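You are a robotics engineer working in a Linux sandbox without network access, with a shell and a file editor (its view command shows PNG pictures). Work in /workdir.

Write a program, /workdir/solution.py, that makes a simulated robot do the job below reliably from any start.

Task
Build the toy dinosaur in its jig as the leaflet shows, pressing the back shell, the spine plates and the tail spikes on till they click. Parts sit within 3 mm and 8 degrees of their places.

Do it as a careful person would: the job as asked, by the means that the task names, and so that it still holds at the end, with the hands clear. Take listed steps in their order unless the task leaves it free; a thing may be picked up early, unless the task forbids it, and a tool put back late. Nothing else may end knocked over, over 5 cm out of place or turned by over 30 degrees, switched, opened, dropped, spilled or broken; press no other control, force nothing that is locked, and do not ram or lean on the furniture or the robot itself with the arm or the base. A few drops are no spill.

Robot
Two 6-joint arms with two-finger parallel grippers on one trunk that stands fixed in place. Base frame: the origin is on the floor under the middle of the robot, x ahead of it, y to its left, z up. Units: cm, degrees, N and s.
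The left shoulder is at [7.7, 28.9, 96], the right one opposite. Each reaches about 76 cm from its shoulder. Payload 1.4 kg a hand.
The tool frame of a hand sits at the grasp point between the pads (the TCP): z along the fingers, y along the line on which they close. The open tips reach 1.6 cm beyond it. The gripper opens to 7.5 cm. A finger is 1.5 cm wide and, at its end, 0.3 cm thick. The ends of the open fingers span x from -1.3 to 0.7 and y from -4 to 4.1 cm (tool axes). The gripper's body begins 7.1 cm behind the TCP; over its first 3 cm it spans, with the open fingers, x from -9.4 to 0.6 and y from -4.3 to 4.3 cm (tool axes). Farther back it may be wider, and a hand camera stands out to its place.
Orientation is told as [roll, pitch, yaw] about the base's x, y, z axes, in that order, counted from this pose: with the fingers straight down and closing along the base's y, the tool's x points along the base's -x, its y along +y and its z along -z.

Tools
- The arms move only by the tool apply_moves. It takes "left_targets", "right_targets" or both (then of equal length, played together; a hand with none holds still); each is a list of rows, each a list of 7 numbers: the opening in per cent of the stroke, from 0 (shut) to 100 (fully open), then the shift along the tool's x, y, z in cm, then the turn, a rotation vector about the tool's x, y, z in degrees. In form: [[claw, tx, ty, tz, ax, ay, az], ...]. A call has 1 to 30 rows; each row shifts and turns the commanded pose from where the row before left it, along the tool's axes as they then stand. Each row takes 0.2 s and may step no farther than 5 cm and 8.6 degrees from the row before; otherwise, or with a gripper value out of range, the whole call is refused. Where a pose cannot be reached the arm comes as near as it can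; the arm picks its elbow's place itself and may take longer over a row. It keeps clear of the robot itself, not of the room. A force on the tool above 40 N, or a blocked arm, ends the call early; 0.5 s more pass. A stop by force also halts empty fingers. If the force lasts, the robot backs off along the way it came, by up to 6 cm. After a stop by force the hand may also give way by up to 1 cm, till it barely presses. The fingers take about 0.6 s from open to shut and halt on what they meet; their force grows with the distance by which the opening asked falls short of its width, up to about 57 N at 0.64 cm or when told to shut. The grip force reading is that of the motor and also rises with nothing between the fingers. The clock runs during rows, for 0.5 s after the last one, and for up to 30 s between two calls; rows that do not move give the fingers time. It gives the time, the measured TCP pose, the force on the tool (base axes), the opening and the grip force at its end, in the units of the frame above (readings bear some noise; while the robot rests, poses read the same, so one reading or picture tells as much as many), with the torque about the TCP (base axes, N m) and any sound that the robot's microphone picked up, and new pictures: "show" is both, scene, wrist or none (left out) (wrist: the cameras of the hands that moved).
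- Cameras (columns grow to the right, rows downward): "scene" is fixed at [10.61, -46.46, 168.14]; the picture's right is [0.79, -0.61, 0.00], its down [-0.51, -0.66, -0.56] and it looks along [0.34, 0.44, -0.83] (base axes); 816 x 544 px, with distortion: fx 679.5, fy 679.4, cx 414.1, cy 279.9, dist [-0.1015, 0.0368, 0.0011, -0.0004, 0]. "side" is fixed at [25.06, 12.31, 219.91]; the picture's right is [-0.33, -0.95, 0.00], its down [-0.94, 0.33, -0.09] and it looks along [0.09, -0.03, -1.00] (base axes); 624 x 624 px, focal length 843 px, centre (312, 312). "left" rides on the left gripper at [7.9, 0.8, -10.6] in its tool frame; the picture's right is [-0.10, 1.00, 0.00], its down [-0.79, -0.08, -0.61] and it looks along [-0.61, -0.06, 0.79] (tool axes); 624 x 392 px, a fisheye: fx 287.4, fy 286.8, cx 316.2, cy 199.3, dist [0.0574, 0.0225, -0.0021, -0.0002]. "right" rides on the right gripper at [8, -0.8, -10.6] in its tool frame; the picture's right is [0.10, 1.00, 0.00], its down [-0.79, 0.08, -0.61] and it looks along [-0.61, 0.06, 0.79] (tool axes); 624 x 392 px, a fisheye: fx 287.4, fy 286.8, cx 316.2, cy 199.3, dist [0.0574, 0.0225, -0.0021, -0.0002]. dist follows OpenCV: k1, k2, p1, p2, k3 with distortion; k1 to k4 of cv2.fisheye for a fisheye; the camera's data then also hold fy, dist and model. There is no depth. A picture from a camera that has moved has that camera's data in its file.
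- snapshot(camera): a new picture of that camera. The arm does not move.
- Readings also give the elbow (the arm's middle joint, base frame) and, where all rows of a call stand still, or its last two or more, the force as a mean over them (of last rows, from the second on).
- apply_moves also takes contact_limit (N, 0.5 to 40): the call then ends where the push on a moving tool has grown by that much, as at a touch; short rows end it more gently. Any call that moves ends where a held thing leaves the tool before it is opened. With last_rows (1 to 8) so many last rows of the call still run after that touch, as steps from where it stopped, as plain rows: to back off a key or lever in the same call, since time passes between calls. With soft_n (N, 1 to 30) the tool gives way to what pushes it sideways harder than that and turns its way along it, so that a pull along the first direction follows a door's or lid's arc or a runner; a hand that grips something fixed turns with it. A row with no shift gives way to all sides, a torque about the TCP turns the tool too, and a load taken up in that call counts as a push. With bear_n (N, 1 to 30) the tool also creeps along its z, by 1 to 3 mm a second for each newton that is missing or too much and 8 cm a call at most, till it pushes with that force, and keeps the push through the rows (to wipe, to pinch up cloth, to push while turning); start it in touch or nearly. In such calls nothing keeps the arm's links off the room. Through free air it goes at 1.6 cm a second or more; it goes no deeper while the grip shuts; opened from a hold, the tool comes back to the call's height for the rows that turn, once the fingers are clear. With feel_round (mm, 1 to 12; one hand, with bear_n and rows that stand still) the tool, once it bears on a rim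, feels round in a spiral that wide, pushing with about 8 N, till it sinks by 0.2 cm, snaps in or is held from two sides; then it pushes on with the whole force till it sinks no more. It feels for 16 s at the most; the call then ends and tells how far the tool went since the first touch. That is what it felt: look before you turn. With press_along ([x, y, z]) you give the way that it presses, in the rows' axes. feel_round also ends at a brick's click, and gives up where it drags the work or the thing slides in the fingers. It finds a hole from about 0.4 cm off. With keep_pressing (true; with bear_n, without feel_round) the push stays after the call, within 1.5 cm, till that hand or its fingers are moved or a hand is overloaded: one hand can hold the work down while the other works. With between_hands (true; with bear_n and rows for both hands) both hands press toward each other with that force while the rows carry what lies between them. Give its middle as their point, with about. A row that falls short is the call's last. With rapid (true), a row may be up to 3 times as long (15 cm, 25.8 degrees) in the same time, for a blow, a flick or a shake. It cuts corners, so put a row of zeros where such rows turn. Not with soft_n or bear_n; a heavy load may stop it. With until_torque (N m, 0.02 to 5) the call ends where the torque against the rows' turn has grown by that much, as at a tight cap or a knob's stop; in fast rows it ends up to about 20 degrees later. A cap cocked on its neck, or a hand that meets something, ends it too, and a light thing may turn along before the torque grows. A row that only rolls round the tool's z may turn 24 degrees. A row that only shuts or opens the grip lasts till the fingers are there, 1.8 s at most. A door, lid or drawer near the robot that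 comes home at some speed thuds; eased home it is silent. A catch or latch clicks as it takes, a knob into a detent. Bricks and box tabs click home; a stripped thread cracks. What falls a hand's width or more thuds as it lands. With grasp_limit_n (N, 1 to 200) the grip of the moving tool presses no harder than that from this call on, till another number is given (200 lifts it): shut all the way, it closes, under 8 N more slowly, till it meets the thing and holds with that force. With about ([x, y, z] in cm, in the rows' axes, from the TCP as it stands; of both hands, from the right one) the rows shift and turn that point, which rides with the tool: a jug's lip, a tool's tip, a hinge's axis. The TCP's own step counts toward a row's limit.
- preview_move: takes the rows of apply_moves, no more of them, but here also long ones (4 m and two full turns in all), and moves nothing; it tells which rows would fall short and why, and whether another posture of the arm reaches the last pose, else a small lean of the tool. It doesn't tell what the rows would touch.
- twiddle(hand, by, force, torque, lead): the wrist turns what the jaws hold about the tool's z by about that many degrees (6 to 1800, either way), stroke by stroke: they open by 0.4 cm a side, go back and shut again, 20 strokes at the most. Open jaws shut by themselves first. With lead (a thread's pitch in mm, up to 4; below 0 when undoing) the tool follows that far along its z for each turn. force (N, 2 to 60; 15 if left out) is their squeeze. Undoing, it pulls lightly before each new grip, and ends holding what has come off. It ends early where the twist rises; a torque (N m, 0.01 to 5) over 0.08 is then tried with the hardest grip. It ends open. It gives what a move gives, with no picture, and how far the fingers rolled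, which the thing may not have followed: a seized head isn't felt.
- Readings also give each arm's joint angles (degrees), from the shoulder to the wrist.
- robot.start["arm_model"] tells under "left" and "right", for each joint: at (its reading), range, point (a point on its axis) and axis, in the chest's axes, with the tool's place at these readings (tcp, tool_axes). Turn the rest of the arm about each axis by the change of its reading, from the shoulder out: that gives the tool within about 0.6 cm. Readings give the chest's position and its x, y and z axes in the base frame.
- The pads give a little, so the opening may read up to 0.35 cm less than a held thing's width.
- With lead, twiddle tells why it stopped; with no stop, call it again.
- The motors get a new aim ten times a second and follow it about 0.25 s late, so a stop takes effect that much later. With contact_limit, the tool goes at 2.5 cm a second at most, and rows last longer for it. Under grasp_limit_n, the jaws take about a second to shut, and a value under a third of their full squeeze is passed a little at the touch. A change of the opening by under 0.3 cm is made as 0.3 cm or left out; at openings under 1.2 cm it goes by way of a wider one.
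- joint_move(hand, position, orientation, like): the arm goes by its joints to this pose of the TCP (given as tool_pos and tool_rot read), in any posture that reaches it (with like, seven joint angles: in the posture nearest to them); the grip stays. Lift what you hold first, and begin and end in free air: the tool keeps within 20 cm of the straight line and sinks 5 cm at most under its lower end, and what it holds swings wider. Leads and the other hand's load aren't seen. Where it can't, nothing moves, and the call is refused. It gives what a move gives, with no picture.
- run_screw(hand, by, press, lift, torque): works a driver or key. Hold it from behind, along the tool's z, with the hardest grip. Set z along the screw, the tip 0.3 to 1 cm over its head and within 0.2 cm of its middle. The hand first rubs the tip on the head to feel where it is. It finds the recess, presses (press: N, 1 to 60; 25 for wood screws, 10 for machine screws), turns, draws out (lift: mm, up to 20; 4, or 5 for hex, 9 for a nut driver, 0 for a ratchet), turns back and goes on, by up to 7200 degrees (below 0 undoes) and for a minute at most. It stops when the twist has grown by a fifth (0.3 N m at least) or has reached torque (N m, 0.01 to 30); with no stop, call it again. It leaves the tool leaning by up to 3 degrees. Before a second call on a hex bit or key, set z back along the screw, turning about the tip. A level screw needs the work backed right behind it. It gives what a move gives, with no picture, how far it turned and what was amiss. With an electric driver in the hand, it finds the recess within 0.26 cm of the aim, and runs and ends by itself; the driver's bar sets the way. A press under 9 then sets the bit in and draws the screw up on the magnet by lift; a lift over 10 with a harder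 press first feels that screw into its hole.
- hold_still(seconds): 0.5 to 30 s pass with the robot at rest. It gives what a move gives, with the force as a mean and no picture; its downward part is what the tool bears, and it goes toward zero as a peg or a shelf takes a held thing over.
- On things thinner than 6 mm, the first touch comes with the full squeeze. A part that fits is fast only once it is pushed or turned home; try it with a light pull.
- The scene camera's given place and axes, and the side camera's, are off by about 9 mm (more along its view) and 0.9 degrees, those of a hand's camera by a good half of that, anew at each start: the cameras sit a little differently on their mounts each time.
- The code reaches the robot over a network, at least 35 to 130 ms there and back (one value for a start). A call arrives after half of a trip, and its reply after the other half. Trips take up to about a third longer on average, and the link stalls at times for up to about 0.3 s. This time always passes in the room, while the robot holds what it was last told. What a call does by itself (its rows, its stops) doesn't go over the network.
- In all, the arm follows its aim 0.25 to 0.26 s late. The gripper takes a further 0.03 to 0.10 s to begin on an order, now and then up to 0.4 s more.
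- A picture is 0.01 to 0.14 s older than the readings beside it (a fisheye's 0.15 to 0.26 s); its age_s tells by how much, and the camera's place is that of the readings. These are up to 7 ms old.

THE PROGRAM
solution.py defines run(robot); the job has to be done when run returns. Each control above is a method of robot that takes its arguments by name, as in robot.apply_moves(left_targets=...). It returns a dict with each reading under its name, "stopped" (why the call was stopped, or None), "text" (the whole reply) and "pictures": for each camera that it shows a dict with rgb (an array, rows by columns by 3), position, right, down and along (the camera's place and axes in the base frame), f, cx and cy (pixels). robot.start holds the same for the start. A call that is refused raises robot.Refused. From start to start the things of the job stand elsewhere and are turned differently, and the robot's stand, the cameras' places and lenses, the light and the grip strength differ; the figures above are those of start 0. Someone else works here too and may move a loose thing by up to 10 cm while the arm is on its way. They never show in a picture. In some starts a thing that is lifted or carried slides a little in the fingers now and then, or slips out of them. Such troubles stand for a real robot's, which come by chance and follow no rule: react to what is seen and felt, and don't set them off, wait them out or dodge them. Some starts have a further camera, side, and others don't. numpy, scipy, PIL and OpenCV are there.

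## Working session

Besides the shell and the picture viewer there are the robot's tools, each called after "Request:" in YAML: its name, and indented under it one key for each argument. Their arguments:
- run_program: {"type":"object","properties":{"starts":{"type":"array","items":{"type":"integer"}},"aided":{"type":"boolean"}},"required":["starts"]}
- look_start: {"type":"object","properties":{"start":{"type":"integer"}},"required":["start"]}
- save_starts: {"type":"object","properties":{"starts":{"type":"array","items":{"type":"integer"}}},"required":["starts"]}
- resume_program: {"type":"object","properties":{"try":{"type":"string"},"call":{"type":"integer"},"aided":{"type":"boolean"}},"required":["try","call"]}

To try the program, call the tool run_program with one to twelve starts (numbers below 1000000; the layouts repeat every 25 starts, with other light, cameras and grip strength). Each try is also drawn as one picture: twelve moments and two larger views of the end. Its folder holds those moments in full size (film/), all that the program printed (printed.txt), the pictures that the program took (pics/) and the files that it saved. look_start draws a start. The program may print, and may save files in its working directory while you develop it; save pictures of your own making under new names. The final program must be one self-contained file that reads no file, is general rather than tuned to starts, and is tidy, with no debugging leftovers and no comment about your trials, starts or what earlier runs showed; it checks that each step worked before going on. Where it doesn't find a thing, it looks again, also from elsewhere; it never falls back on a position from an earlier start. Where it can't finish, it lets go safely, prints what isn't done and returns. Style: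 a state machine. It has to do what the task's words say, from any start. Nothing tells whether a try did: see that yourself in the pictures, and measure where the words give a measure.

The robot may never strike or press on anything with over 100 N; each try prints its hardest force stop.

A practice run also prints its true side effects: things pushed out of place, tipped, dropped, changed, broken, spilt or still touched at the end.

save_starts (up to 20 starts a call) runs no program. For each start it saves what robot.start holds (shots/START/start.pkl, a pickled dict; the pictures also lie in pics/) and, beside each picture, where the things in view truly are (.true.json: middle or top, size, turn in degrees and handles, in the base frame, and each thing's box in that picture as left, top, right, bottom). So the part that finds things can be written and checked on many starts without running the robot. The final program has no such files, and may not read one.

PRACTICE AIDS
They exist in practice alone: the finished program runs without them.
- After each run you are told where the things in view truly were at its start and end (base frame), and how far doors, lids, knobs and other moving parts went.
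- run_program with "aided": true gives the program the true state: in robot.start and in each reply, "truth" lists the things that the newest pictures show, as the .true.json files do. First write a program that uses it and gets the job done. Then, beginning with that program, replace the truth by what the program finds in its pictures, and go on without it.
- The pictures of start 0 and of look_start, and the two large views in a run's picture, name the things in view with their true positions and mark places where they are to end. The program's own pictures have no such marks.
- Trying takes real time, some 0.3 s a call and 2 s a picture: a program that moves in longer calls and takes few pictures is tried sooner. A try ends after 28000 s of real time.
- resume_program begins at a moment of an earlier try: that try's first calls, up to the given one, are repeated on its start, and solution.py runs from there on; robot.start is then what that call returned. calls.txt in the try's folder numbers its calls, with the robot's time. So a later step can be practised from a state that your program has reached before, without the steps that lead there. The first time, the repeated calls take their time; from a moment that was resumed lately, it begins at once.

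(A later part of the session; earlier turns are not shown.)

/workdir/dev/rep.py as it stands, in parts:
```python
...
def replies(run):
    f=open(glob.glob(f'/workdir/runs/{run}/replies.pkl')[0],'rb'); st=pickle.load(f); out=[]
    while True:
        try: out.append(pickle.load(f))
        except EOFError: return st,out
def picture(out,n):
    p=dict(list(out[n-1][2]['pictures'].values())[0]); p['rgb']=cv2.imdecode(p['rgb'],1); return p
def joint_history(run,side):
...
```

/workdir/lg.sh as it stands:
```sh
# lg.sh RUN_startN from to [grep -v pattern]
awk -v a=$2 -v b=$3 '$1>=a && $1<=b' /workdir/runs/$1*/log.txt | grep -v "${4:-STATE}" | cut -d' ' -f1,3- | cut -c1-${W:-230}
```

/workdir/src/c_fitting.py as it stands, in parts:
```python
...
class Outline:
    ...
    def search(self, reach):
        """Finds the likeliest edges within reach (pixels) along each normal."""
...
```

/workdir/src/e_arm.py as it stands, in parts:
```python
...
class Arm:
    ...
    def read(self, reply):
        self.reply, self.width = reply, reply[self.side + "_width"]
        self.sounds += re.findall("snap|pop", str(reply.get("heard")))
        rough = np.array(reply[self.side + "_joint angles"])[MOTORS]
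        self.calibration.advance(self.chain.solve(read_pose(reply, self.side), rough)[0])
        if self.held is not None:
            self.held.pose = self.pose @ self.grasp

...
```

Request:
run_program:
  starts: [25,26,27,28,29,30,31,32,33,46]
  aided: true

```text
start 25: the program ran to its end; ended at 1775 s after 1520 calls; force stops 1, the hardest at 40 N; side effects: none; picture: runs/032_start25/film.png
truly, at the start (base frame, cm): belly shell middle [30.1, 30.9, 74.1], turned 82.0 degrees; dinosaur leg middle [44.2, 46.8, 73.2], turned 5.0 degrees; dinosaur leg middle [58.8, 10.1, 75.6], turned 141.0 degrees; dinosaur leg middle [39.6, 50.3, 74.8], turned 179.0 degrees; dinosaur leg middle [36.7, 39.4, 75.6], turned -6.0 degrees; dinosaur head middle [34.6, -19.3, 74.1], turned 8.0 degrees; dinosaur tail middle [34.8, -8.2, 74.1], turned -87.0 degrees; back shell middle [47.3, 32.4, 74.9], turned -178.0 degrees; small spine plate middle [51.0, -26.0, 74.6], turned -90.0 degrees; medium spine plate middle [51.0, -36.0, 74.9], turned -90.0 degrees; large spine plate middle [56.5, -26.0, 75.2], turned -90.0 degrees; medium spine plate middle [51.0, -21.0, 74.9], turned -90.0 degrees; small spine plate middle [56.5, -21.0, 74.6], turned -90.0 degrees; medium spine plate middle [56.5, -31.0, 74.9], turned -90.0 degrees; small spine plate middle [51.0, -31.0, 74.6], turned -90.0 degrees; small spine plate middle [56.5, -36.0, 74.6], turned -90.0 degrees
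truly, at the end (base frame, cm): belly shell middle [45.9, 4.6, 77.3], turned 89.0 degrees; dinosaur leg middle [49.2, 1.5, 76.7], turned -86.0 degrees; dinosaur leg middle [42.6, 1.5, 76.7], turned 89.0 degrees; dinosaur leg middle [42.7, 7.9, 76.7], turned 89.0 degrees; dinosaur leg middle [49.3, 7.8, 76.7], turned -90.0 degrees; dinosaur head middle [46.1, 15.0, 78.4], turned -91.0 degrees; dinosaur tail middle [45.8, -8.0, 78.3], turned -89.0 degrees; back shell middle [45.9, 4.6, 80.2], turned 89.0 degrees; small spine plate middle [46.0, 9.4, 82.5], turned -91.0 degrees; medium spine plate middle [45.9, 2.2, 83.2], turned -91.0 degrees; large spine plate middle [45.9, 4.6, 83.5], turned -90.0 degrees; medium spine plate middle [46.0, 7.0, 83.2], turned -92.0 degrees; small spine plate middle [43.1, 12.8, 74.0], turned -80.0 degrees; medium spine plate middle [45.8, -3.9, 80.5], turned 91.0 degrees; small spine plate middle [45.8, -0.2, 82.5], turned 88.0 degrees; small spine plate middle [46.1, 13.1, 80.3], turned -90.0 degrees
Not done: small plate on the tail, tail spike, tail spike, tail spike, tail spike
calls 1520 pics 198 sim 1775 cpu 126 wall 2183

start 26: the program ran to its end; ended at 1948 s after 1756 calls; force stops 0; side effects: none; picture: runs/032_start26/film.png
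truly, at the start (base frame, cm): belly shell middle [32.0, 42.9, 74.1], turned 83.0 degrees; dinosaur leg middle [25.4, 45.1, 75.6], turned -37.0 degrees; dinosaur leg middle [40.0, 49.5, 74.8], turned -57.0 degrees; dinosaur leg middle [28.0, 22.4, 75.6], turned 172.0 degrees; dinosaur leg middle [54.6, 19.5, 75.6], turned -122.0 degrees; dinosaur head middle [28.9, -22.4, 74.1], turned -100.0 degrees; dinosaur tail middle [24.0, 0.7, 74.1], turned -80.0 degrees; back shell middle [59.6, 40.3, 74.2], turned 48.0 degrees; small spine plate middle [46.0, -21.0, 74.6], turned -90.0 degrees; medium spine plate middle [46.0, -31.0, 74.9], turned -90.0 degrees; large spine plate middle [51.5, -21.0, 75.2], turned -90.0 degrees; medium spine plate middle [46.0, -16.0, 74.9], turned -90.0 degrees; small spine plate middle [51.5, -16.0, 74.6], turned -90.0 degrees; medium spine plate middle [51.5, -26.0, 74.9], turned -90.0 degrees; small spine plate middle [46.0, -26.0, 74.6], turned -90.0 degrees; small spine plate middle [51.5, -31.0, 74.6], turned -90.0 degrees
truly, at the end (base frame, cm): belly shell middle [41.2, 9.9, 77.3], turned -90.0 degrees; dinosaur leg middle [44.5, 13.0, 76.7], turned -90.0 degrees; dinosaur leg middle [44.4, 6.6, 76.7], turned -90.0 degrees; dinosaur leg middle [37.8, 13.1, 76.7], turned 89.0 degrees; dinosaur head middle [41.2, 20.4, 78.4], turned -90.0 degrees; dinosaur tail middle [40.9, -2.7, 78.5], turned -92.0 degrees; back shell middle [41.2, 9.9, 80.2], turned 90.0 degrees; small spine plate middle [41.2, 5.1, 82.5], turned -90.0 degrees; medium spine plate middle [41.2, 12.3, 83.2], turned 91.0 degrees; large spine plate middle [41.2, 9.9, 83.5], turned -89.0 degrees; medium spine plate middle [41.2, 7.5, 83.2], turned -90.0 degrees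; small spine plate middle [51.5, -16.0, 74.6], turned -90.0 degrees; medium spine plate middle [50.8, 13.8, 73.0], turned 46.0 degrees; small spine plate middle [41.2, 18.6, 80.3], turned -91.0 degrees; small spine plate middle [41.2, 14.7, 82.5], turned 88.0 degrees; tail spike middle [56.2, -19.7, 73.4], turned -4.0 degrees
Not done: medium plate on the tail, small plate on the tail, tail spike, tail spike, tail spike, tail spike
calls 1756 pics 228 sim 1948 cpu 180 wall 2453

start 27: the program ran to its end; ended at 1072 s after 921 calls; force stops 0; side effects: none; picture: runs/032_start27/film.png
truly, at the start (base frame, cm): belly shell middle [51.5, 29.5, 74.1], turned -86.0 degrees; dinosaur leg middle [42.8, 44.5, 74.8], turned 8.0 degrees; dinosaur leg middle [38.2, 19.9, 75.6], turned -146.0 degrees; dinosaur leg middle [62.0, 8.2, 75.6], turned 126.0 degrees; dinosaur leg middle [48.1, 39.8, 75.6], turned 137.0 degrees; dinosaur head middle [42.5, -39.8, 74.1], turned -170.0 degrees; dinosaur tail middle [39.8, -8.2, 74.1], turned -87.0 degrees; back shell middle [63.3, 40.3, 74.9], turned -111.0 degrees; small spine plate middle [56.0, -26.0, 74.6], turned -90.0 degrees; medium spine plate middle [56.0, -36.0, 74.9], turned -90.0 degrees; large spine plate middle [61.5, -26.0, 75.2], turned -90.0 degrees; medium spine plate middle [56.0, -21.0, 74.9], turned -90.0 degrees; small spine plate middle [61.5, -21.0, 74.6], turned -90.0 degrees; medium spine plate middle [61.5, -31.0, 74.9], turned -90.0 degrees; small spine plate middle [56.0, -31.0, 74.6], turned -90.0 degrees; small spine plate middle [61.5, -36.0, 74.6], turned -90.0 degrees
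truly, at the end (base frame, cm): belly shell middle [51.0, 4.6, 77.3], turned -91.0 degrees; dinosaur leg middle [54.3, 1.4, 76.7], turned -94.0 degrees; dinosaur leg middle [47.6, 1.3, 76.7], turned 96.0 degrees; dinosaur leg middle [66.0, 8.6, 73.4], turned 89.0 degrees; dinosaur leg middle [47.7, 7.8, 76.6], turned 91.0 degrees; dinosaur head middle [51.1, 15.0, 78.4], turned -91.0 degrees; dinosaur tail middle [50.8, -8.0, 78.3], turned -90.0 degrees; back shell middle [51.1, 4.6, 80.4], turned 90.0 degrees; small spine plate middle [56.0, -26.0, 74.6], turned -90.0 degrees; medium spine plate middle [56.0, -36.0, 74.9], turned -90.0 degrees; large spine plate middle [61.5, -26.0, 75.2], turned -90.0 degrees; medium spine plate middle [56.0, -21.0, 74.9], turned -90.0 degrees; small spine plate middle [61.5, -21.0, 74.6], turned -90.0 degrees; medium spine plate middle [61.5, -31.0, 74.9], turned -90.0 degrees; small spine plate middle [56.0, -31.0, 74.6], turned -90.0 degrees; small spine plate middle [61.5, -36.0, 74.6], turned -90.0 degrees
Not done: back shell, small plate on the back, medium plate on the back, large plate on the back, medium plate on the back, small plate on the back, small plate on the head, medium plate on the tail, small plate on the tail, tail spike, tail spike, tail spike, tail spike
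calls 921 pics 125 sim 1072 cpu 120 wall 1195

start 28: the program ran to its end; ended at 1507 s after 1323 calls; force stops 0; side effects: none; picture: runs/032_start28/film.png
truly, at the start (base frame, cm): belly shell middle [34.7, 48.7, 74.1], turned -12.0 degrees; dinosaur leg middle [19.1, 48.3, 75.6], turned 48.0 degrees; dinosaur leg middle [47.1, 30.0, 75.6], turned -151.0 degrees; dinosaur leg middle [32.4, 36.2, 75.6], turned -23.0 degrees; dinosaur leg middle [22.9, 27.4, 75.6], turned 101.0 degrees; dinosaur head middle [49.5, -5.3, 74.1], turned 87.0 degrees; dinosaur tail middle [24.8, 1.8, 74.1], turned -87.0 degrees; back shell middle [52.7, 45.4, 74.5], turned -21.0 degrees; small spine plate middle [41.0, -16.0, 74.6], turned -90.0 degrees; medium spine plate middle [41.0, -26.0, 74.9], turned -90.0 degrees; large spine plate middle [46.5, -16.0, 75.2], turned -90.0 degrees; medium spine plate middle [41.0, -11.0, 74.9], turned -90.0 degrees; small spine plate middle [46.5, -11.0, 74.6], turned -90.0 degrees; medium spine plate middle [46.5, -21.0, 74.9], turned -90.0 degrees; small spine plate middle [41.0, -21.0, 74.6], turned -90.0 degrees; small spine plate middle [46.5, -26.0, 74.6], turned -90.0 degrees
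truly, at the end (base frame, cm): belly shell middle [27.1, 17.9, 74.7], turned 38.0 degrees; dinosaur leg middle [26.5, 22.8, 74.0], turned 135.0 degrees; dinosaur leg middle [26.5, 11.7, 74.0], turned 106.0 degrees; dinosaur leg middle [21.2, 19.3, 74.1], turned 137.0 degrees; dinosaur leg middle [28.5, 13.8, 75.5], turned 121.0 degrees; dinosaur head middle [18.8, 11.6, 74.3], turned 39.0 degrees; dinosaur tail middle [38.2, 25.0, 75.7], turned 22.0 degrees; back shell middle [22.2, 20.0, 76.8], turned 2.0 degrees; small spine plate middle [17.0, 20.2, 77.8], turned 3.0 degrees; medium spine plate middle [41.0, -26.0, 74.9], turned -90.0 degrees; large spine plate middle [21.4, 20.7, 80.1], turned 2.0 degrees; medium spine plate middle [19.2, 20.4, 79.0], turned 2.0 degrees; small spine plate middle [46.5, -11.0, 74.6], turned -90.0 degrees; medium spine plate middle [46.5, -21.0, 74.9], turned -90.0 degrees; small spine plate middle [41.0, -21.0, 74.6], turned -90.0 degrees; small spine plate middle [46.5, -26.0, 74.6], turned -90.0 degrees
Not done: large plate on the back, medium plate on the back, small plate on the back, small plate on the head, medium plate on the tail, small plate on the tail, tail spike, tail spike, tail spike, tail spike
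calls 1323 pics 187 sim 1507 cpu 95 wall 1807

start 29: the program ran to its end; ended at 2187 s after 1872 calls; force stops 0; side effects: none; picture: runs/032_start29/film.png
truly, at the start (base frame, cm): belly shell middle [29.8, 60.3, 73.3], turned -175.0 degrees; dinosaur leg middle [37.7, 38.6, 75.6], turned -168.0 degrees; dinosaur leg middle [26.9, 19.7, 75.6], turned -103.0 degrees; dinosaur leg middle [27.4, 37.1, 75.6], turned 76.0 degrees; dinosaur leg middle [51.2, 30.9, 75.6], turned -7.0 degrees; dinosaur head middle [48.9, -35.0, 73.7], turned 78.0 degrees; dinosaur tail middle [53.1, 5.5, 74.1], turned -102.0 degrees; back shell middle [55.3, 44.8, 74.9], turned -121.0 degrees; small spine plate middle [46.0, -16.0, 74.6], turned -90.0 degrees; medium spine plate middle [46.0, -26.0, 74.9], turned -90.0 degrees; large spine plate middle [51.5, -16.0, 75.2], turned -90.0 degrees; medium spine plate middle [46.0, -11.0, 74.9], turned -90.0 degrees; small spine plate middle [51.5, -11.0, 74.6], turned -90.0 degrees; medium spine plate middle [51.5, -21.0, 74.9], turned -90.0 degrees; small spine plate middle [46.0, -21.0, 74.6], turned -90.0 degrees; small spine plate middle [51.5, -26.0, 74.6], turned -90.0 degrees
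truly, at the end (base frame, cm): belly shell middle [40.9, 14.9, 77.3], turned 90.0 degrees; dinosaur leg middle [37.7, 18.1, 76.7], turned 90.0 degrees; dinosaur leg middle [44.2, 11.7, 76.7], turned -90.0 degrees; dinosaur leg middle [37.6, 11.8, 76.7], turned 89.0 degrees; dinosaur leg middle [44.3, 18.1, 76.7], turned -90.0 degrees; dinosaur head middle [41.0, 25.2, 78.4], turned -89.0 degrees; dinosaur tail middle [40.9, 2.3, 78.3], turned -90.0 degrees; back shell middle [40.9, 14.9, 80.2], turned 90.0 degrees; small spine plate middle [40.9, 19.7, 82.5], turned -89.0 degrees; medium spine plate middle [41.0, 12.5, 83.2], turned -88.0 degrees; large spine plate middle [40.9, 14.9, 83.5], turned -91.0 degrees; medium spine plate middle [40.9, 17.3, 83.2], turned -89.0 degrees; small spine plate middle [41.0, 23.4, 80.3], turned -89.0 degrees; medium spine plate middle [41.0, 6.4, 80.5], turned 89.0 degrees; small spine plate middle [41.0, 10.1, 82.5], turned -90.0 degrees; small spine plate middle [41.0, 3.7, 79.8], turned -91.0 degrees
Not done: tail spike, tail spike, tail spike, tail spike
calls 1872 pics 235 sim 2187 cpu 141 wall 2622

start 30: the program ran to its end; ended at 1928 s after 1759 calls; force stops 0; side effects: none; picture: runs/032_start30/film.png
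truly, at the start (base frame, cm): belly shell middle [46.5, 34.5, 74.1], turned -86.0 degrees; dinosaur leg middle [29.6, 33.2, 75.6], turned 78.0 degrees; dinosaur leg middle [29.9, 53.5, 74.8], turned -74.0 degrees; dinosaur leg middle [35.6, 22.8, 75.6], turned -151.0 degrees; dinosaur leg middle [60.0, 18.6, 75.6], turned -16.0 degrees; dinosaur head middle [33.1, -21.6, 74.1], turned 178.0 degrees; dinosaur tail middle [34.8, -3.2, 74.1], turned -87.0 degrees; back shell middle [62.9, 42.0, 74.5], turned 120.0 degrees; small spine plate middle [51.0, -21.0, 74.6], turned -90.0 degrees; medium spine plate middle [51.0, -31.0, 74.9], turned -90.0 degrees; large spine plate middle [56.5, -21.0, 75.2], turned -90.0 degrees; medium spine plate middle [51.0, -16.0, 74.9], turned -90.0 degrees; small spine plate middle [56.5, -16.0, 74.6], turned -90.0 degrees; medium spine plate middle [56.5, -26.0, 74.9], turned -90.0 degrees; small spine plate middle [51.0, -26.0, 74.6], turned -90.0 degrees; small spine plate middle [56.5, -31.0, 74.6], turned -90.0 degrees
truly, at the end (base frame, cm): belly shell middle [46.1, 9.9, 77.3], turned -90.0 degrees; dinosaur leg middle [42.8, 13.2, 76.6], turned 88.0 degrees; dinosaur leg middle [49.4, 13.2, 76.7], turned -90.0 degrees; dinosaur leg middle [42.8, 6.8, 76.6], turned 89.0 degrees; dinosaur leg middle [49.4, 6.8, 76.7], turned -90.0 degrees; dinosaur head middle [45.6, 20.3, 78.1], turned -88.0 degrees; dinosaur tail middle [46.1, -2.7, 78.3], turned -90.0 degrees; back shell middle [46.1, 9.9, 80.2], turned 90.0 degrees; small spine plate middle [46.1, 14.7, 82.5], turned -90.0 degrees; medium spine plate middle [46.1, 12.3, 83.2], turned -88.0 degrees; large spine plate middle [46.1, 9.9, 83.5], turned -89.0 degrees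; medium spine plate middle [46.1, 7.5, 83.2], turned -90.0 degrees; small spine plate middle [42.0, 20.9, 74.0], turned 88.0 degrees; medium spine plate middle [56.5, -26.0, 74.9], turned -90.0 degrees; small spine plate middle [46.1, 5.1, 82.5], turned 92.0 degrees; small spine plate middle [35.9, 5.7, 73.0], turned 38.0 degrees
Not done: small plate on the head, medium plate on the tail, small plate on the tail, tail spike, tail spike, tail spike, tail spike
calls 1759 pics 229 sim 1928 cpu 244 wall 2534

start 31: the program ran to its end; ended at 1749 s after 1678 calls; force stops 0; side effects: none; picture: runs/032_start31/film.png
truly, at the start (base frame, cm): belly shell middle [34.7, 12.3, 74.1], turned 92.0 degrees; dinosaur leg middle [29.0, 36.1, 75.6], turned 131.0 degrees; dinosaur leg middle [33.0, 22.7, 75.6], turned -58.0 degrees; dinosaur leg middle [41.7, 44.6, 74.8], turned 44.0 degrees; dinosaur leg middle [43.0, 24.3, 75.6], turned -103.0 degrees; dinosaur head middle [54.3, -45.6, 73.7], turned 99.0 degrees; dinosaur tail middle [36.0, -9.8, 74.1], turned -102.0 degrees; back shell middle [60.4, 37.7, 74.9], turned 113.0 degrees; small spine plate middle [51.0, -26.0, 74.6], turned -90.0 degrees; medium spine plate middle [51.0, -36.0, 74.9], turned -90.0 degrees; large spine plate middle [56.5, -26.0, 75.2], turned -90.0 degrees; medium spine plate middle [51.0, -21.0, 74.9], turned -90.0 degrees; small spine plate middle [56.5, -21.0, 74.6], turned -90.0 degrees; medium spine plate middle [56.5, -31.0, 74.9], turned -90.0 degrees; small spine plate middle [51.0, -31.0, 74.6], turned -90.0 degrees; small spine plate middle [56.5, -36.0, 74.6], turned -90.0 degrees
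truly, at the end (base frame, cm): belly shell middle [46.0, 4.9, 77.3], turned 89.0 degrees; dinosaur leg middle [42.6, 1.7, 76.7], turned 89.0 degrees; dinosaur leg middle [49.2, 1.6, 76.7], turned -91.0 degrees; dinosaur leg middle [42.7, 8.2, 76.7], turned 89.0 degrees; dinosaur leg middle [49.3, 8.0, 76.7], turned -90.0 degrees; dinosaur head middle [46.1, 15.2, 78.4], turned -91.0 degrees; dinosaur tail middle [45.8, -7.7, 78.3], turned -90.0 degrees; back shell middle [46.0, 4.9, 80.2], turned -91.0 degrees; small spine plate middle [46.0, 9.7, 82.5], turned 89.0 degrees; medium spine plate middle [46.0, 7.3, 83.2], turned 88.0 degrees; large spine plate middle [46.0, 4.9, 83.5], turned -92.0 degrees; medium spine plate middle [45.9, 2.5, 83.2], turned -91.0 degrees; small spine plate middle [46.1, 13.4, 80.3], turned -93.0 degrees; medium spine plate middle [45.8, -3.6, 80.5], turned 91.0 degrees; small spine plate middle [45.9, 0.1, 82.5], turned -90.0 degrees; small spine plate middle [45.8, -6.3, 79.8], turned -90.0 degrees
Not done: tail spike, tail spike, tail spike, tail spike
calls 1678 pics 212 sim 1749 cpu 114 wall 2412

start 32: the program ran to its end; ended at 3220 s after 2813 calls; force stops 1, the hardest at 40 N; side effects: none; picture: runs/032_start32/film.png
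truly, at the start (base frame, cm): belly shell middle [51.5, 39.5, 74.1], turned -86.0 degrees; dinosaur leg middle [40.9, 43.9, 75.6], turned -9.0 degrees; dinosaur leg middle [40.6, 23.0, 75.6], turned 129.0 degrees; dinosaur leg middle [34.5, 47.1, 75.6], turned 27.0 degrees; dinosaur leg middle [37.9, 33.8, 75.6], turned 2.0 degrees; dinosaur head middle [44.7, -32.1, 73.9], turned 92.0 degrees; dinosaur tail middle [37.3, 1.5, 74.1], turned -129.0 degrees; back shell middle [61.5, 46.6, 74.9], turned -96.0 degrees; small spine plate middle [56.0, -16.0, 74.6], turned -90.0 degrees; medium spine plate middle [56.0, -26.0, 74.9], turned -90.0 degrees; large spine plate middle [61.5, -16.0, 75.2], turned -90.0 degrees; medium spine plate middle [56.0, -11.0, 74.9], turned -90.0 degrees; small spine plate middle [61.5, -11.0, 74.6], turned -90.0 degrees; medium spine plate middle [61.5, -21.0, 74.9], turned -90.0 degrees; small spine plate middle [56.0, -21.0, 74.6], turned -90.0 degrees; small spine plate middle [61.5, -26.0, 74.6], turned -90.0 degrees
truly, at the end (base frame, cm): belly shell middle [51.0, 14.6, 77.3], turned -91.0 degrees; dinosaur leg middle [54.3, 11.4, 76.7], turned -91.0 degrees; dinosaur leg middle [47.7, 11.5, 76.7], turned 90.0 degrees; dinosaur leg middle [47.7, 17.8, 76.7], turned 91.0 degrees; dinosaur leg middle [54.3, 17.8, 76.7], turned -92.0 degrees; dinosaur head middle [51.0, 25.0, 78.4], turned -90.0 degrees; dinosaur tail middle [51.0, 2.1, 78.3], turned -90.0 degrees; back shell middle [51.0, 14.6, 80.2], turned -91.0 degrees; small spine plate middle [50.9, 9.9, 82.5], turned -93.0 degrees; medium spine plate middle [51.0, 17.0, 83.2], turned -92.0 degrees; large spine plate middle [51.0, 14.6, 83.5], turned -91.0 degrees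; medium spine plate middle [51.0, 12.2, 83.2], turned -90.0 degrees; small spine plate middle [51.0, 3.5, 79.8], turned -91.0 degrees; medium spine plate middle [51.0, 6.2, 80.5], turned -91.0 degrees; small spine plate middle [51.0, 19.5, 82.5], turned -90.0 degrees; small spine plate middle [51.0, 23.2, 80.3], turned -90.0 degrees
Not done: tail spike, tail spike, tail spike, tail spike
calls 2813 pics 347 sim 3220 cpu 201 wall 3905

start 33: the program ran to its end; ended at 3422 s after 2697 calls; force stops 2, the hardest at 40 N; side effects: none; picture: runs/032_start33/film.png
truly, at the start (base frame, cm): belly shell middle [44.2, 39.4, 74.1], turned 97.0 degrees; dinosaur leg middle [35.7, 31.9, 75.6], turned -112.0 degrees; dinosaur leg middle [38.0, 21.9, 75.6], turned -46.0 degrees; dinosaur leg middle [36.4, 53.0, 75.6], turned -120.0 degrees; dinosaur leg middle [44.9, 56.7, 73.1], turned -174.0 degrees; dinosaur head middle [34.6, -11.6, 74.1], turned 102.0 degrees; dinosaur tail middle [39.8, 1.8, 74.1], turned -87.0 degrees; back shell middle [69.9, 42.6, 74.2], turned -66.0 degrees; small spine plate middle [56.0, -16.0, 74.6], turned -90.0 degrees; medium spine plate middle [56.0, -26.0, 74.9], turned -90.0 degrees; large spine plate middle [61.5, -16.0, 75.2], turned -90.0 degrees; medium spine plate middle [56.0, -11.0, 74.9], turned -90.0 degrees; small spine plate middle [61.5, -11.0, 74.6], turned -90.0 degrees; medium spine plate middle [61.5, -21.0, 74.9], turned -90.0 degrees; small spine plate middle [56.0, -21.0, 74.6], turned -90.0 degrees; small spine plate middle [61.5, -26.0, 74.6], turned -90.0 degrees
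truly, at the end (base frame, cm): belly shell middle [51.0, 14.9, 77.3], turned 88.0 degrees; dinosaur leg middle [47.6, 11.8, 76.7], turned 89.0 degrees; dinosaur leg middle [54.4, 17.9, 76.7], turned -94.0 degrees; dinosaur leg middle [47.8, 18.2, 76.6], turned 92.0 degrees; dinosaur leg middle [54.2, 11.6, 76.6], turned -91.0 degrees; dinosaur head middle [51.2, 25.3, 78.4], turned -90.0 degrees; dinosaur tail middle [50.0, 2.3, 78.3], turned -94.0 degrees; back shell middle [51.0, 14.9, 80.2], turned -92.0 degrees; small spine plate middle [50.8, 10.1, 82.5], turned -89.0 degrees; medium spine plate middle [50.9, 12.5, 83.2], turned -92.0 degrees; large spine plate middle [51.0, 14.9, 83.5], turned -92.0 degrees; medium spine plate middle [51.1, 17.3, 83.2], turned -93.0 degrees; small spine plate middle [53.2, 2.5, 74.0], turned -89.0 degrees; medium spine plate middle [48.3, 6.5, 77.2], turned -93.0 degrees; small spine plate middle [51.2, 19.7, 82.5], turned -92.0 degrees; small spine plate middle [51.2, 23.5, 80.3], turned 90.0 degrees
Not done: small plate on the tail, tail spike, tail spike, tail spike, tail spike
calls 2697 pics 410 sim 3422 cpu 293 wall 3960

start 46: the program ran to its end; ended at 2469 s after 2108 calls; force stops 0; side effects: none; picture: runs/032_start46/film.png
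truly, at the start (base frame, cm): belly shell middle [51.5, 34.5, 74.1], turned -86.0 degrees; dinosaur leg middle [44.9, 28.9, 75.6], turned 43.0 degrees; dinosaur leg middle [45.0, 51.4, 73.1], turned -179.0 degrees; dinosaur leg middle [58.0, 46.2, 75.6], turned -166.0 degrees; dinosaur leg middle [34.5, 24.9, 75.6], turned -161.0 degrees; dinosaur head middle [52.6, -39.6, 73.8], turned -89.0 degrees; dinosaur tail middle [62.2, -6.2, 74.1], turned -98.0 degrees; back shell middle [64.7, 35.1, 74.9], turned 73.0 degrees; small spine plate middle [56.0, -21.0, 74.6], turned -90.0 degrees; medium spine plate middle [56.0, -31.0, 74.9], turned -90.0 degrees; large spine plate middle [61.5, -21.0, 75.2], turned -90.0 degrees; medium spine plate middle [56.0, -16.0, 74.9], turned -90.0 degrees; small spine plate middle [61.5, -16.0, 74.6], turned -90.0 degrees; medium spine plate middle [61.5, -26.0, 74.9], turned -90.0 degrees; small spine plate middle [56.0, -26.0, 74.6], turned -90.0 degrees; small spine plate middle [61.5, -31.0, 74.6], turned -90.0 degrees
truly, at the end (base frame, cm): belly shell middle [51.1, 10.0, 77.3], turned 91.0 degrees; dinosaur leg middle [47.8, 13.1, 76.7], turned 90.0 degrees; dinosaur leg middle [47.8, 6.7, 76.6], turned 91.0 degrees; dinosaur leg middle [54.5, 6.7, 76.6], turned -92.0 degrees; dinosaur leg middle [54.4, 13.1, 76.7], turned -94.0 degrees; dinosaur head middle [51.1, 20.4, 78.4], turned -90.0 degrees; dinosaur tail middle [51.2, -2.7, 78.3], turned -90.0 degrees; back shell middle [51.1, 10.0, 80.2], turned 90.0 degrees; small spine plate middle [51.2, 5.2, 82.5], turned -90.0 degrees; medium spine plate middle [51.2, 7.6, 83.2], turned 91.0 degrees; large spine plate middle [51.1, 10.0, 83.5], turned -91.0 degrees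; medium spine plate middle [51.1, 12.4, 83.2], turned -91.0 degrees; small spine plate middle [50.4, -0.9, 74.7], turned -171.0 degrees; medium spine plate middle [61.5, -26.0, 74.9], turned -90.0 degrees; small spine plate middle [51.1, 14.8, 82.5], turned -88.0 degrees; small spine plate middle [37.9, 9.8, 73.0], turned 156.0 degrees
Not done: small plate on the head, medium plate on the tail, small plate on the tail, tail spike, tail spike, tail spike, tail spike
calls 2108 pics 284 sim 2469 cpu 255 wall 3140
```

```bash
cd /workdir && cp -r src /tmp/src_032
python3 - <<'E'
s=open('dev/ev.py').read()
s=s.replace("""o.append('e'+re.search(r'> (\\S+)',l)[1])""","""o.append('H' if 'HIGH' in l else 'f' if ' f' in l else 'e')
    elif k=='seat': o[-1]+=re.search(r' (\\S+)\\|',l)[1].split('.')[0]""")
open('dev/ev.py','w').write(s)
E
python3 dev/ev.py 032_start2[5-9]
```

```text
== 032_start25 | 50 belly l0 e0 | 100 leg l2 e0 | 156 leg l2 e0 | 213 leg l8->[10.5 4.3 0. ] | 254 leg l2 e0 | 316 leg l17->[-8.2 9.6 2. ]rough | 361 leg l10->[-10.8 -3.5 0. ] | 404 leg l2 e0 | 459 head l3 e0 | 517 tail r0 e0 | 574 back l2 f2 p20S | 669 small@back r2 e3 p20S | 715 medium@back r2 <732 r1 (right hand): force@tool passed its> | 740 medium@back r2 f7 e2 p13S | 843 large@back r2 X(0.51 0.3mm 2d) f8 f8 X(0.46 0.5mm 2d) f7 X(0.49 0.3mm 2d) e2 p20S | 1023 medium@back r2 e1 p13S | 1078 small@back r1 e0 p13S | 1137 small@head r6 f3 <1188 None thud> <1193 small is not where it should be> | 1202 small@head r7 e1 p13S | 1281 medium@tail r1 f5 f6 X(0.68 0.9mm 2d) f1 p17S | 1419 small@tail linf->[-3.5 7.9 1.3] <1419 no small is within reach> | 1433 small@tail linf->[-3.5 7.9 1.3] <1433 no small is within reach> | 1445 small@tail linf->[-3.5 7.9 1.3] <1445 no small is within reach> | 1457 small@tail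 linf->[-3.5 7.9 1.3] <1457 no small is within reach> | 1468 small@tail linf->[-3.5 7.9 1.3] <1468 no small is within reach> | 1480 small@tail linf->[-3.5 7.9 1.3] <1480 no small is within reach> | 1491 small@tail linf->[-3.5 7.9 1.3] <1491 no small is within reach> | 1502 small@tail linf->[-3.5 7.9 1.3] <1502 no small is within reach> | 1513 small@tail linf->[-3.5 7.9 1.3] <1513 no small is within reach>
== 032_start26 | 50 belly l0 e-0 | 98 leg l2 e0 | 157 leg l1 e1 | 219 leg l6->[10.3 4.5 0. ] | 262 leg l2 e0 | 319 leg l5 e0 | 376 head l2 e0 | 429 tail l3 e1 | 490 back l7->[10. 12. 0.6] | 535 back l2 e2 p20S | 628 small@back r2 e5 f1 p13S | 717 medium@back r2 f7 f2 p17S | 810 large@back r2 e2 p17S | 869 medium@back r2 f8 f8 X(0.66 0.2mm 1d) f8 f8 f2 p17S | 1109 small@back r1 f6 f7 X(0.62 0.7mm 2d) f2 p17S | 1234 small@head r6->medium@tail X(0.57 0.9mm 4d) f7 f7 X(0.62 0.1mm 1d) e0 | 1353 small@head l1 X(0.65 1.2mm 7d) <1381 small has slid in fingers> <1387 REPLAN cost 0.8 to small@head [-0. -0.> X(0.74 0.5mm 2d) e2 p17S | 1429 medium@tail r1 f5 f3 p7 <1529 medium is not where it should be> | 1534 medium@tail r64->[-10.6 -4.9 0.5]rough | 1568 medium@tail l55->[-9.8 -0.5 0.5]rough <1592 fingers missed medium> | 1605 medium@tail r55->[-9.6 -0.1 0.5]rough | 1679 medium@tail l55->[-11.3 3.7 0.5]rough <1683 medium is not where it should be> | 1689 medium@tail l55->[-9.7 4.3 0.5]rough | 1726 medium@tail l55->[9.3 4.6 0.5]rough
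== 032_start27 | 50 belly l1 e-0 | 98 leg l2 e0 | 156 leg l4 e1 | 212 leg l6->[-10.8 3.5 0. ] | 251 leg l2 H <291 place is out of reach> <297 REPLAN cost 6.5 to None [-10. -4.3 0. > <298 r8 (left blocked; commanded pose is no> <301 REPLAN cost 6.5 to None [-10. -4.3 0. > | 318 leg r2 <341 place is out of reach> <346 REPLAN cost 6.7 to None [-10. -4.3 0. > | 364 leg r2 e-0 | 420 leg l13->[-10.8 -3.5 0. ] <424 leg is not where it should be> | 430 leg linf->[4.7 3. 2.8] <430 no leg is within reach> | 441 leg linf->[12.3 5. 0.5] <441 no leg is within reach> | 452 leg l35->[-12. 25.7 3. ]rough | 498 leg l13->[-11.1 4. 0. ] | 538 leg r4 e0 | 594 head r4->[-14.8 -3.1 0. ] | 635 head l0 e2 | 696 tail r0 e-0 | 752 back l13->[-10.5 12. 0.6] <771 back is not where it should be> | 777 back l11->[-10.5 12. 0.6] <780 back is not where it should be> | 786 back l72->[-2.4 26.5 3.7]rough <789 back is not where it should be> <796 r10 (left blocked; commanded pose is n> | 805 back l10->[-2. 24. 0.6] | 850 back l4 e1 <915 back does not snap>
== 032_start28 | 50 belly l0 X(0.65 3.5mm 2d) <79 belly has slid in fingers> <84 REPLAN cost 0.0 to belly [0. 0. 0.]> e-1 | 112 leg l6->[10. 7.4 0. ] | 151 leg l2 e0 e0 X(0.76 0.6mm 2d) e1 | 277 leg l1 e-0 | 329 leg l7->[-10.5 -0.6 0. ] | 368 leg l2 e0 | 428 leg l6->[-10.8 7.5 0. ] | 466 leg l1 e0 | 525 head l2 <549 head slipped out> | 563 head l2 e1 | 619 tail l0 e1 | 675 back l7->[10. 12. 0.6] | 721 back l2 f11 e1 p17S | 850 small@back l2 f6 f7 X(0.56 0.7mm 1d) e1 p17S | 974 medium@back l2 e1 p17S | 1031 large@back r2 X(0.29 0.6mm 2d) f5 X(0.30 0.5mm 2d) f7 X(0.31 0.5mm 2d) f2 p17S <1183 large is not where it should be> <1189 large is not where it should be> | 1192 large@back l1 <1195 large is not where it should be> | 1197 large@back l1 <1200 large is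 not where it should be> | 1202 large@back l1 <1205 large is not where it should be> | 1207 large@back l1 <1210 large is not where it should be> | 1212 large@back l1 X(0.57 6.3mm 10d) <1245 large has slid in fingers> <1247 REPLAN cost 59.0 to None [-11.1 11.4 1> <1248 stopped in row 30 (left hand):> <1248 large slipped out> <1316 no large is to be seen>
== 032_start29 | 50 belly l0 e-0 | 98 leg l2 e1 e0 | 182 leg l1 e0 | 237 leg l6->[-10.5 7.4 0. ] | 275 leg l2 e0 e0 | 361 leg l1 e0 | 419 head r4->[-13.6 -13.8 0. ] | 457 head l0 e2 | 515 tail l0 f16 e1 | 607 back l3 X(0.50 2.2mm 1d) f8 f5 X(0.53 0.3mm 0d) e2 p20S | 800 small@back l3 f0 p17S | 860 medium@back l2 e1 p17S | 922 large@back r2 X(0.46 0.2mm 0d) f7 f1 p13S | 1042 medium@back r2 f6 f6 X(0.71 0.8mm 3d) f0 p17S | 1176 small@back r2 f6 f6 X(0.61 0.6mm 3d) f6 e1 p13S | 1331 small@head l3 f0 p17S | 1399 medium@tail r1 e1 p17S | 1462 small@tail r1 X(0.59 1.0mm 9d) <1488 small has slid in fingers> <1494 REPLAN cost 8.4 to rack [0. 0. 0.]> X(0.78 0.8mm 6d) e1 | 1543 small@tail r1 e2 p17S | 1602 tail spike r10->[-11. -19.2 0.6] | 1632 tail spike r6 <1651 fingers missed spike> | 1663 tail spike r6 <1685 fingers missed spike> | 1698 tail spike r6 <1714 fingers missed spike> | 1727 tail spike l11->[-10. -15.2 0.6] | 1759 tail spike r6 <1777 fingers missed spike> | 1790 tail spike r6 <1806 fingers missed spike> | 1819 tail spike r6 <1834 fingers missed spike> | 1847 tail spike r6 <1865 fingers missed spike>
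```

```bash
cd /workdir && python3 dev/ev.py 032_start[34] | sed 's/| [0-9]* \(leg\|belly\|head\|tail\) [lr][0-9] e-\?[01] / /g; s/is not where it should be/NOTTHERE/g; s/fingers missed/MISS/g; s/tail spike/sp/g'
```

```text
== 032_start30    | 228 leg l6->[-10.8 3.5 0. ]  | 323 leg l7->[10. 7.4 0. ] | 359 leg l1 X(0.78 0.4mm 1d) e0 | 426 head l3 e3 | 484 tail l0 f2 | 546 back l12->[-10.7 20.1 0.9]rough <559 fingers don't get round back> | 565 back l13->[ 4.1 23.7 1.1]rough | 614 back l2 e2 p20S | 707 small@back r3 X(0.67 1.1mm 2d) f6 e1 p0S | 793 medium@back r4 H f7 X(0.72 1.4mm 2d) e1 p13S | 912 large@back r4 e1 p17S | 974 medium@back r2 f6 f6 X(0.65 0.1mm 1d) e1 p17S | 1097 small@back r2 f6 f0 p17S | 1209 small@head r9->medium@tail X(0.69 1.6mm 2d) e1 | 1260 small@head l2 X(0.63 2.7mm 2d) f-9 e3 p17 <1356 small NOTTHERE> | 1362 small@head r9->medium@tail f7 f7 X(0.66 1.3mm 5d) H <1464 place is out of reach> <1470 REPLAN cost 17.2 to rack [0. 0. 0.]> e0 | 1499 small@head l7 e-0 p32 p7 <1593 small NOTTHERE> | 1600 small@head l60->[-10.4 -0.6 0.5]rough | 1647 small@head l55->[-10. -0.2 0.5]rough | 1690 small@head l55->[-9.9 4.1 0.4]rough | 1728 small@head l55->[-10.1 -4.5 0.4]rough
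== 032_start31   e-0    | 362 head r1 X(0.73 4.0mm 2d) <394 head has slid in fingers> <400 REPLAN cost 0.8 to head [-0. 0. -0.]> e0 | 432 tail r0 f2 | 485 back l4 <494 fingers don't get round back> | 499 back l8->[10. 16. 0.6] | 542 back l2 e2 p20S | 638 small@back r2 e1 p13S | 694 medium@back r2 f1 p17S | 757 large@back r2 f6 X(0.46 1.9mm 4d) f7 X(0.35 0.6mm 2d) f1 p17S | 893 medium@back r2 e2 p13S | 945 small@back r1 e1 p17S | 1007 small@head r5 f8 f8 X(0.46 1.0mm 1d) f8 f8 e3 p17S | 1230 medium@tail r1 f6 f5 X(0.67 0.7mm 2d) e0 p17S | 1364 small@tail r1 e0 p17S | 1416 sp l7 <1443 MISS spike> | 1458 sp r10->[-10. -24.8 0.6] <1461 spike NOTTHERE> | 1467 sp r6 <1496 MISS spike> | 1509 sp r11->[-10. -20.8 0.6] | 1544 sp r6 <1564 MISS spike> | 1577 sp r6 <1597 fingers don't get round spike> | 1603 sp r12->[-11. -15.2 0.6] | 1635 sp r11->[-10.5 -11. 0.6] X(0.44 3.3mm 13d) <1659 spike has slid in fingers> <1664 REPLAN cost 50.6 to None [-11. 4.8 0.8>
== 032_start32      | 340 head r4->[-12.3 -19.1 0. ] | 382 head l0 f10 f2 | 488 tail l1 f3 | 554 back l11->[-10.5 8. 0.6]rough | 616 back l2 e3 p20S | 706 small@back r6 <718 small NOTTHERE> | 731 small@back r6 <743 small NOTTHERE> | 755 small@back r6 <769 small NOTTHERE> | 781 small@back r6 <792 small NOTTHERE> | 803 small@back r6 <813 small NOTTHERE> | 824 small@back r6 <834 small NOTTHERE> | 846 small@back r6 <860 small NOTTHERE> | 865 small@back r6 X(0.68 0.6mm 1d) f8 f5 X(0.69 1.0mm 1d) f7 e1 p0S | 1019 medium@back r8->small@tail e1 | 1080 medium@back l2 f6 f6 X(0.63 0.9mm 2d) f5 f6 f6 X(0.65 0.8mm 1d) f6 f6 <1340 medium does not go in> <1346 REPLAN cost 6.9 to large@back [0. 0. 0> f6 f6 X(0.62 1.8mm 2d) f7 f6 f6 X(0.62 0.4mm 1d) f6 f6 <1584 medium does not go in> <1589 REPLAN cost 7.3 to large@back [0. 0. 0> f6 f6 X(0.65 0.3mm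 0d) f6 f6 f4 X(0.59 0.9mm 0d) f7 f-0 | 1836 medium@back l1 f7 f8 X(0.94 0.3mm 3d) e1 p13S | 1962 large@back r10->small@tail e0 | 2011 large@back l2 <2015 large NOTTHERE> | 2021 large@back l2 <2024 large NOTTHERE> | 2029 large@back l2 <2032 large NOTTHERE> | 2037 large@back l2 <2040 large NOTTHERE> | 2046 large@back l2 f2 p17S | 2113 medium@back r5 e2 p0S | 2169 small@back r3 <2189 r1 (right hand): force@tool passed its> | 2195 small@back r3 f1 p13S | 2260 small@head r12->medium@tail e1 | 2311 small@head l2 X(0.54 2.1mm 1d) e0 p17S | 2371 medium@tail r9 X(0.67 2.1mm 4d) e2 p17S | 2448 small@tail r11->rack e0 | 2498 small@tail r3 e2 p17S | 2555 sp r6 <2571 MISS spike> | 2584 sp r6 <2601 MISS spike> | 2614 sp r6 <2631 MISS spike> | 2643 sp r6 <2667 MISS spike> | 2679 sp r6 <2695 fingers don't get round spike> | 2700 sp l7 <2716 MISS spike> | 2731 sp r11->[-10. -24.8 0.6] | 2764 sp r6 <2778 MISS spike> | 2790 sp r6 <2806 MISS spike>
== 032_start33 missing ['spike']    | 230 leg l6->[-10.5 3.4 0. ]  | 335 leg l12->[-10.2 1.3 0. ] | 371 leg l8->[-10.2 0.5 0. ]   | 523 tail l0 e2 | 579 back l21->[-2.1 24.1 0.8]rough <594 r1 (left hand): force@tool passed its > | 599 back l21->[-2. 28.1 0.7]rough <605 r3 (left hand): force@tool passed its > | 611 back l26->[-10.6 16. 0.7]rough | 669 back l2 e3 p20S | 763 small@back r8->medium@tail e0 | 809 small@back l1 f5 f5 X(0.61 3.5mm 3d) <911 small has slid in fingers> <913 REPLAN cost 0.8 to small@back [0. 0. 0> e0 p13S | 945 medium@back r8->small@tail X(0.71 1.2mm 1d) e1 | 999 medium@back l1 X(0.67 6.8mm 8d) <1027 medium has slid in fingers> <1029 REPLAN cost 2.6 to medium@back [0. 0. > e1 p32 p17S | 1095 large@back r10->small@tail X(0.53 2.7mm 4d) f8 f1 | 1188 large@back l2 X(0.33 2.8mm 3d) f5 X(0.39 2.5mm 2d) f1 p17S | 1307 medium@back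 r5 f7 X(0.73 2.6mm 1d) f7 X(0.74 0.3mm 1d) e1 p0S | 1437 small@back r3 f7 X(0.61 1.6mm 2d) f7 X(0.61 0.2mm 1d) e1 p13S | 1574 small@head r12->medium@tail X(0.57 2.6mm 6d) e4 H X(0.63 0.5mm 1d) e2 | 1677 small@head l1 e-1 p17S | 1741 medium@tail r7 X(0.69 2.3mm 6d) e2 p13S | 1826 small@tail r7 X(0.50 2.7mm 8d) <1854 small has slid in fingers> <1860 REPLAN cost 7.5 to rack [0. 0. 0.]> f7 f7 X(0.67 1.5mm 5d) e0 | 1957 small@tail r2 f11 f11 X(0.71 0.2mm 2d) f9 f13 X(0.63 0.2mm 1d) H X(0.69 0.2mm 1d) H f10 <2191 small does not go in> <2196 REPLAN cost 8.3 to rack [0. 0. 0.]> e0 | 2227 small@tail r2 f-2 p7 <2288 small NOTTHERE> <2352 no small is to be seen> <2420 no small is to be seen> <2488 no small is to be seen> <2555 no small is to be seen> <2623 no small is to be seen> <2690 no small is to be seen>
== 032_start46   | 155 leg l2 X(0.81 1.0mm 1d) e1 | 216 leg l4 f1 e1 | 311 leg l9->[ 3.4 20. 0. ] | 352 leg l3 X(0.77 0.9mm 1d) e0 | 414 head r4->[-12.3 -4.9 0. ]  | 508 tail linf->[ 10.8 -10.2 1.5] <508 no tail is within reach> | 520 tail r12->[-12.3 1.7 0. ]rough | 562 tail l1 <565 tail NOTTHERE> | 570 tail l53->[-11.2 -8.7 12.4] X(0.31 6.2mm 4d) | 628 tail r7 e3 | 690 back l12->[-10.5 16. 0.6]rough | 741 back l2 e3 p20S | 830 small@back r10->medium@back f7 f-0 | 921 small@back l1 f7 e1 p17S | 1012 medium@back r9->small@back f-0 | 1067 medium@back l1 e2 p17S | 1124 large@back r11->small@back e-0 | 1179 large@back l2 f2 p13S | 1250 medium@back r12->rack e0 | 1299 medium@back r6 f7 H X(0.68 1.0mm 2d) f7 f1 p17S | 1446 small@back r3 f7 f7 X(0.64 0.7mm 0d) f7 f7 f7 X(0.65 0.0mm 0d) f7 e1 p17S | 1711 small@head r22->medium@tail X(0.79 1.4mm 6d) e2 <1768 small NOTTHERE> | 1781 small@head r12->medium@tail X(0.75 1.0mm 8d) <1807 small has slid in fingers> <1813 REPLAN cost 8.6 to medium@tail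 [ 0. -0> f5 e2 <1875 small NOTTHERE> | 1939 small@head l60->[-10.6 0.6 0.4]rough <1988 GONE small [-10.47 -0.05 0.25]> | 1991 small@head l55->[-11. 0.2 0.5]rough | 2045 small@head l55->[-11.1 4. 0.5]rough | 2078 small@head l55->[-13.3 -0.5 0.5]rough
```

```bash
cd /workdir/dev && cat truth.py | head -30; cat > t_x.py <<'E'
from rep import *
st,out=replies('032_start29')
for n in (1632,1636,1645,1646,1650,1651):
    name,kw,r=out[n-1]
    print(n,list(r.get('pictures',{})),len(r.get('truth',[])) if r.get('truth') is not None else None)
r=[o[2] for o in out[1630:1650] if o[2]['pictures']][0]
print(r['truth'][:2]); print([t['name'] for t in r['truth']])
print([t for t in st['truth'] if 'jig' in t['name'] or 'large' in t['name']])
E
python3 t_x.py; W=200 bash ../lg.sh 032_start29 1632 1716
```

```text
from ba import *
def things(start):
    seen={}
    for f in glob.glob(f'/workdir/shots/{start}/pics/*.true.json'):
        d=json.load(open(f))
        for t in (d if isinstance(d,list) else d.get('things',d)): seen[(t['name'],tuple(t['centre']))]=t
    return list(seen.values())
KIND={'back shell':'back','belly shell':'belly','dinosaur leg':'leg','dinosaur head':'head','dinosaur tail':'tail','small spine plate':'small plate','medium spine plate':'medium plate','large spine plate':'large plate'}
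def jig_of(start):
    T=things(start); P=np.array([t['centre'] for t in T if 'plate' in t['name']])
    L=[t for t in T if t['name']=='large spine plate']
    if L: return np.array([L[0]['centre'][0]-10.5,L[0]['centre'][1]+30.75,72.8])
    return np.array([P[:,0].max()-10.5,P[:,1].max()-5+30.75,72.8])
if __name__=='__main__':
    for s in range(25):
        T=things(s); j=jig_of(s)
        print(s,j[:2],len(T),' '.join('%s(%.0f,%.0f%s)'%(KIND[t['name']][:2],t['centre'][0]-j[0],t['centre'][1]-j[1],' t%d'%t['tilt'] if t['tilt'] else '') for t in sorted(T,key=lambda t:t['name']) if 'plate' not in t['name']))
PL=[('small plate',0,5),('large plate',0,0),('medium plate',0,-5),('small plate',0,-10),('medium plate',-5.5,5),('small plate',-5.5,0),('small plate',-5.5,-5),('medium plate',-5.5,-10)]
def true_bodies(start,tilted=False):
    j=jig_of(start); out=[]
    for t in things(start):
        k=KIND[t['name']]
        if t['tilt'] and not tilted: continue
        yaw=t['yaw']+dict(leg=90,head=180).get(k,0); S=SHAPES[k]
        b=Body(S,pose(np.array(t['centre'])-j,rotation(Z*yaw))@pose(-S.centre),k); b.tilt=t['tilt']; out.append(b)
    return out
def start_views(start):
    d=pickle.load(open(f'/workdir/shots/{start}/start.pkl','rb')); V=[]
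    for side in ('left','right'):
        p=d['pictures'][side]; v=View(p,pose(-jig_of(start))@campose(p),greyworld(p['rgb'])); v.r=d; v.side=side; v.read=campose(p); v.prior=(v.pose.copy(),stiffness(1.5,4)); v.name=f'{start}{side[0]}'; V.append(v)
1632 ['right'] 16
1636 [] 16
1645 [] 16
1646 [] 16
1650 [] 16
1651 [] 16
[{'name': 'belly shell', 'centre': [40.9, 14.9, 77.3], 'size': [13.6, 5.4, 2.6], 'yaw': 90.0, 'tilt': 0, 'foot_top_z': [76.0, 78.6]}, {'name': 'dinosaur leg', 'centre': [37.7, 18.1, 76.7], 'size': [2.5, 2.7, 5.7], 'yaw': 90.0, 'tilt': 2, 'foot_top_z': [73.8, 79.6]}]
['belly shell', 'dinosaur leg', 'dinosaur leg', 'dinosaur leg', 'dinosaur leg', 'dinosaur head', 'dinosaur tail', 'back shell', 'small spine plate', 'medium spine plate', 'large spine plate', 'medium spine plate', 'small spine plate', 'medium spine plate', 'small spine plate', 'small spine plate']
[{'name': 'large spine plate', 'centre': [51.5, -16.0, 75.2], 'size': [2.2, 0.5, 3.7], 'yaw': -90.0, 'tilt': 0, 'foot_top_z': [73.3, 77.0]}]
1632  look#1632 0.74 [0.2 -0.3 -0.1|0.0 -0.1 -0.0] | spike 0.72 [-1.4 -1.2 -0.0|0.0 0.0 0.4]
1632 PLAN tail spike right cost 5.9 from [-10.6 -20.1   0.6] to tail spike [0. 0. 0.]  [[0.0, -1.0, 0.0], [0.87, 0.0, -0.5], [-1.11, 0.0, 4.1]]
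1635  look#1635 0.71 [0.4 0.6 0.8|0.0 -0.1 0.1] | spike 0.63 [-0.8 1.4 0.0|-0.1 -0.1 1.0]
1642  look#1642 0.68 [-0.0 0.6 0.2|0.0 0.0 0.0] | spike 0.56 [0.9 -0.6 -0.1|0.1 0.1 -0.6]
1649   lower -7,-3,120 -19,-11,65 -15,-7,23 -10,-6,7 -17,-10,-3 -23,3,50 13,25,38 3,0,4 3,-0,5 2,-0,5 2,0,5 2,0,5 3,0,4
1649   at grasp [0.3 0.0 0.4|-0.4 -0.2 -0.1]
1651   width 0.0 of 1.2 force 45.0
1651 MISHAP the fingers missed the spike
1660  look#1660 0.84 [0.5 -0.2 -0.4|-0.0 -0.1 -0.0]
1660 found [] missing ['spike']
1663  look#1663 0.83 [0.2 0.0 -0.4|-0.1 -0.1 0.0]
1663 found [('spike', array([-10.7, -20. ,   0.6]), np.float64(0.84))] missing []
1663 PLAN tail spike right cost 5.8 from [-10.7 -20.    0.6] to tail spike [0. 0. 0.]  [[0.0, -1.0, 0.0], [0.87, 0.0, -0.5], [-1.11, 0.0, 4.1]]
1666  look#1666 0.71 [-0.1 -0.0 0.6|-0.0 0.0 -0.0] | spike 0.64 [-0.7 0.9 -0.0|-0.0 -0.0 1.1]
1674  look#1674 0.67 [-0.1 0.7 0.2|0.0 -0.0 0.0] | spike 0.50 [0.8 0.3 -0.0|0.1 0.0 2.1]
1683   lower -3,-10,122 1,-8,74 1,-8,41 -11,-4,15 -5,1,4 -8,-1,-2 -27,-4,51 -3,12,32 -5,3,13 -5,6,8 -3,6,6 -4,5,6 -3,6,6 -4,5,4 -1,3,5 -2,4,3
1683   at grasp [-0.2 0.4 0.3|0.8 -1.2 -0.2]
1685   width 0.0 of 1.2 force 44.8
1685 MISHAP the fingers missed the spike
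1695  look#1695 0.84 [0.4 -0.4 -0.5|-0.1 -0.1 -0.0]
1695 found [] missing ['spike']
1698  look#1698 0.82 [0.3 0.2 -0.4|-0.1 -0.0 -0.1]
1698 found [('spike', array([-10.9, -20.1,   0.6]), np.float64(0.88))] missing []
1698 PLAN tail spike right cost 5.8 from [-10.9 -20.1   0.6] to tail spike [0. 0. 0.]  [[0.0, -1.0, 0.0], [0.87, 0.0, -0.5], [-1.11, 0.0, 4.1]]
1701  look#1701 0.74 [-0.0 -0.0 0.6|-0.0 -0.1 0.1] | spike 0.72 [-0.2 -0.2 -0.0|0.1 0.0 0.0]
1709  look#1709 0.70 [0.0 0.2 0.3|0.0 -0.0 0.0] | spike 0.61 [0.2 0.1 0.0|-0.1 -0.0 -1.4]
1713   lower -14,-12,120 -10,-10,63 4,1,32 1,-1,16 -16,3,4 -25,-4,-12 -19,-3,41 3,2,24 4,4,21 7,3,6 5,1,3
1713   at grasp [0.5 0.1 0.3|0.4 0.3 0.2]
1714   width 0.0 of 1.2 force 41.5
1714 MISHAP the fingers missed the spike
```

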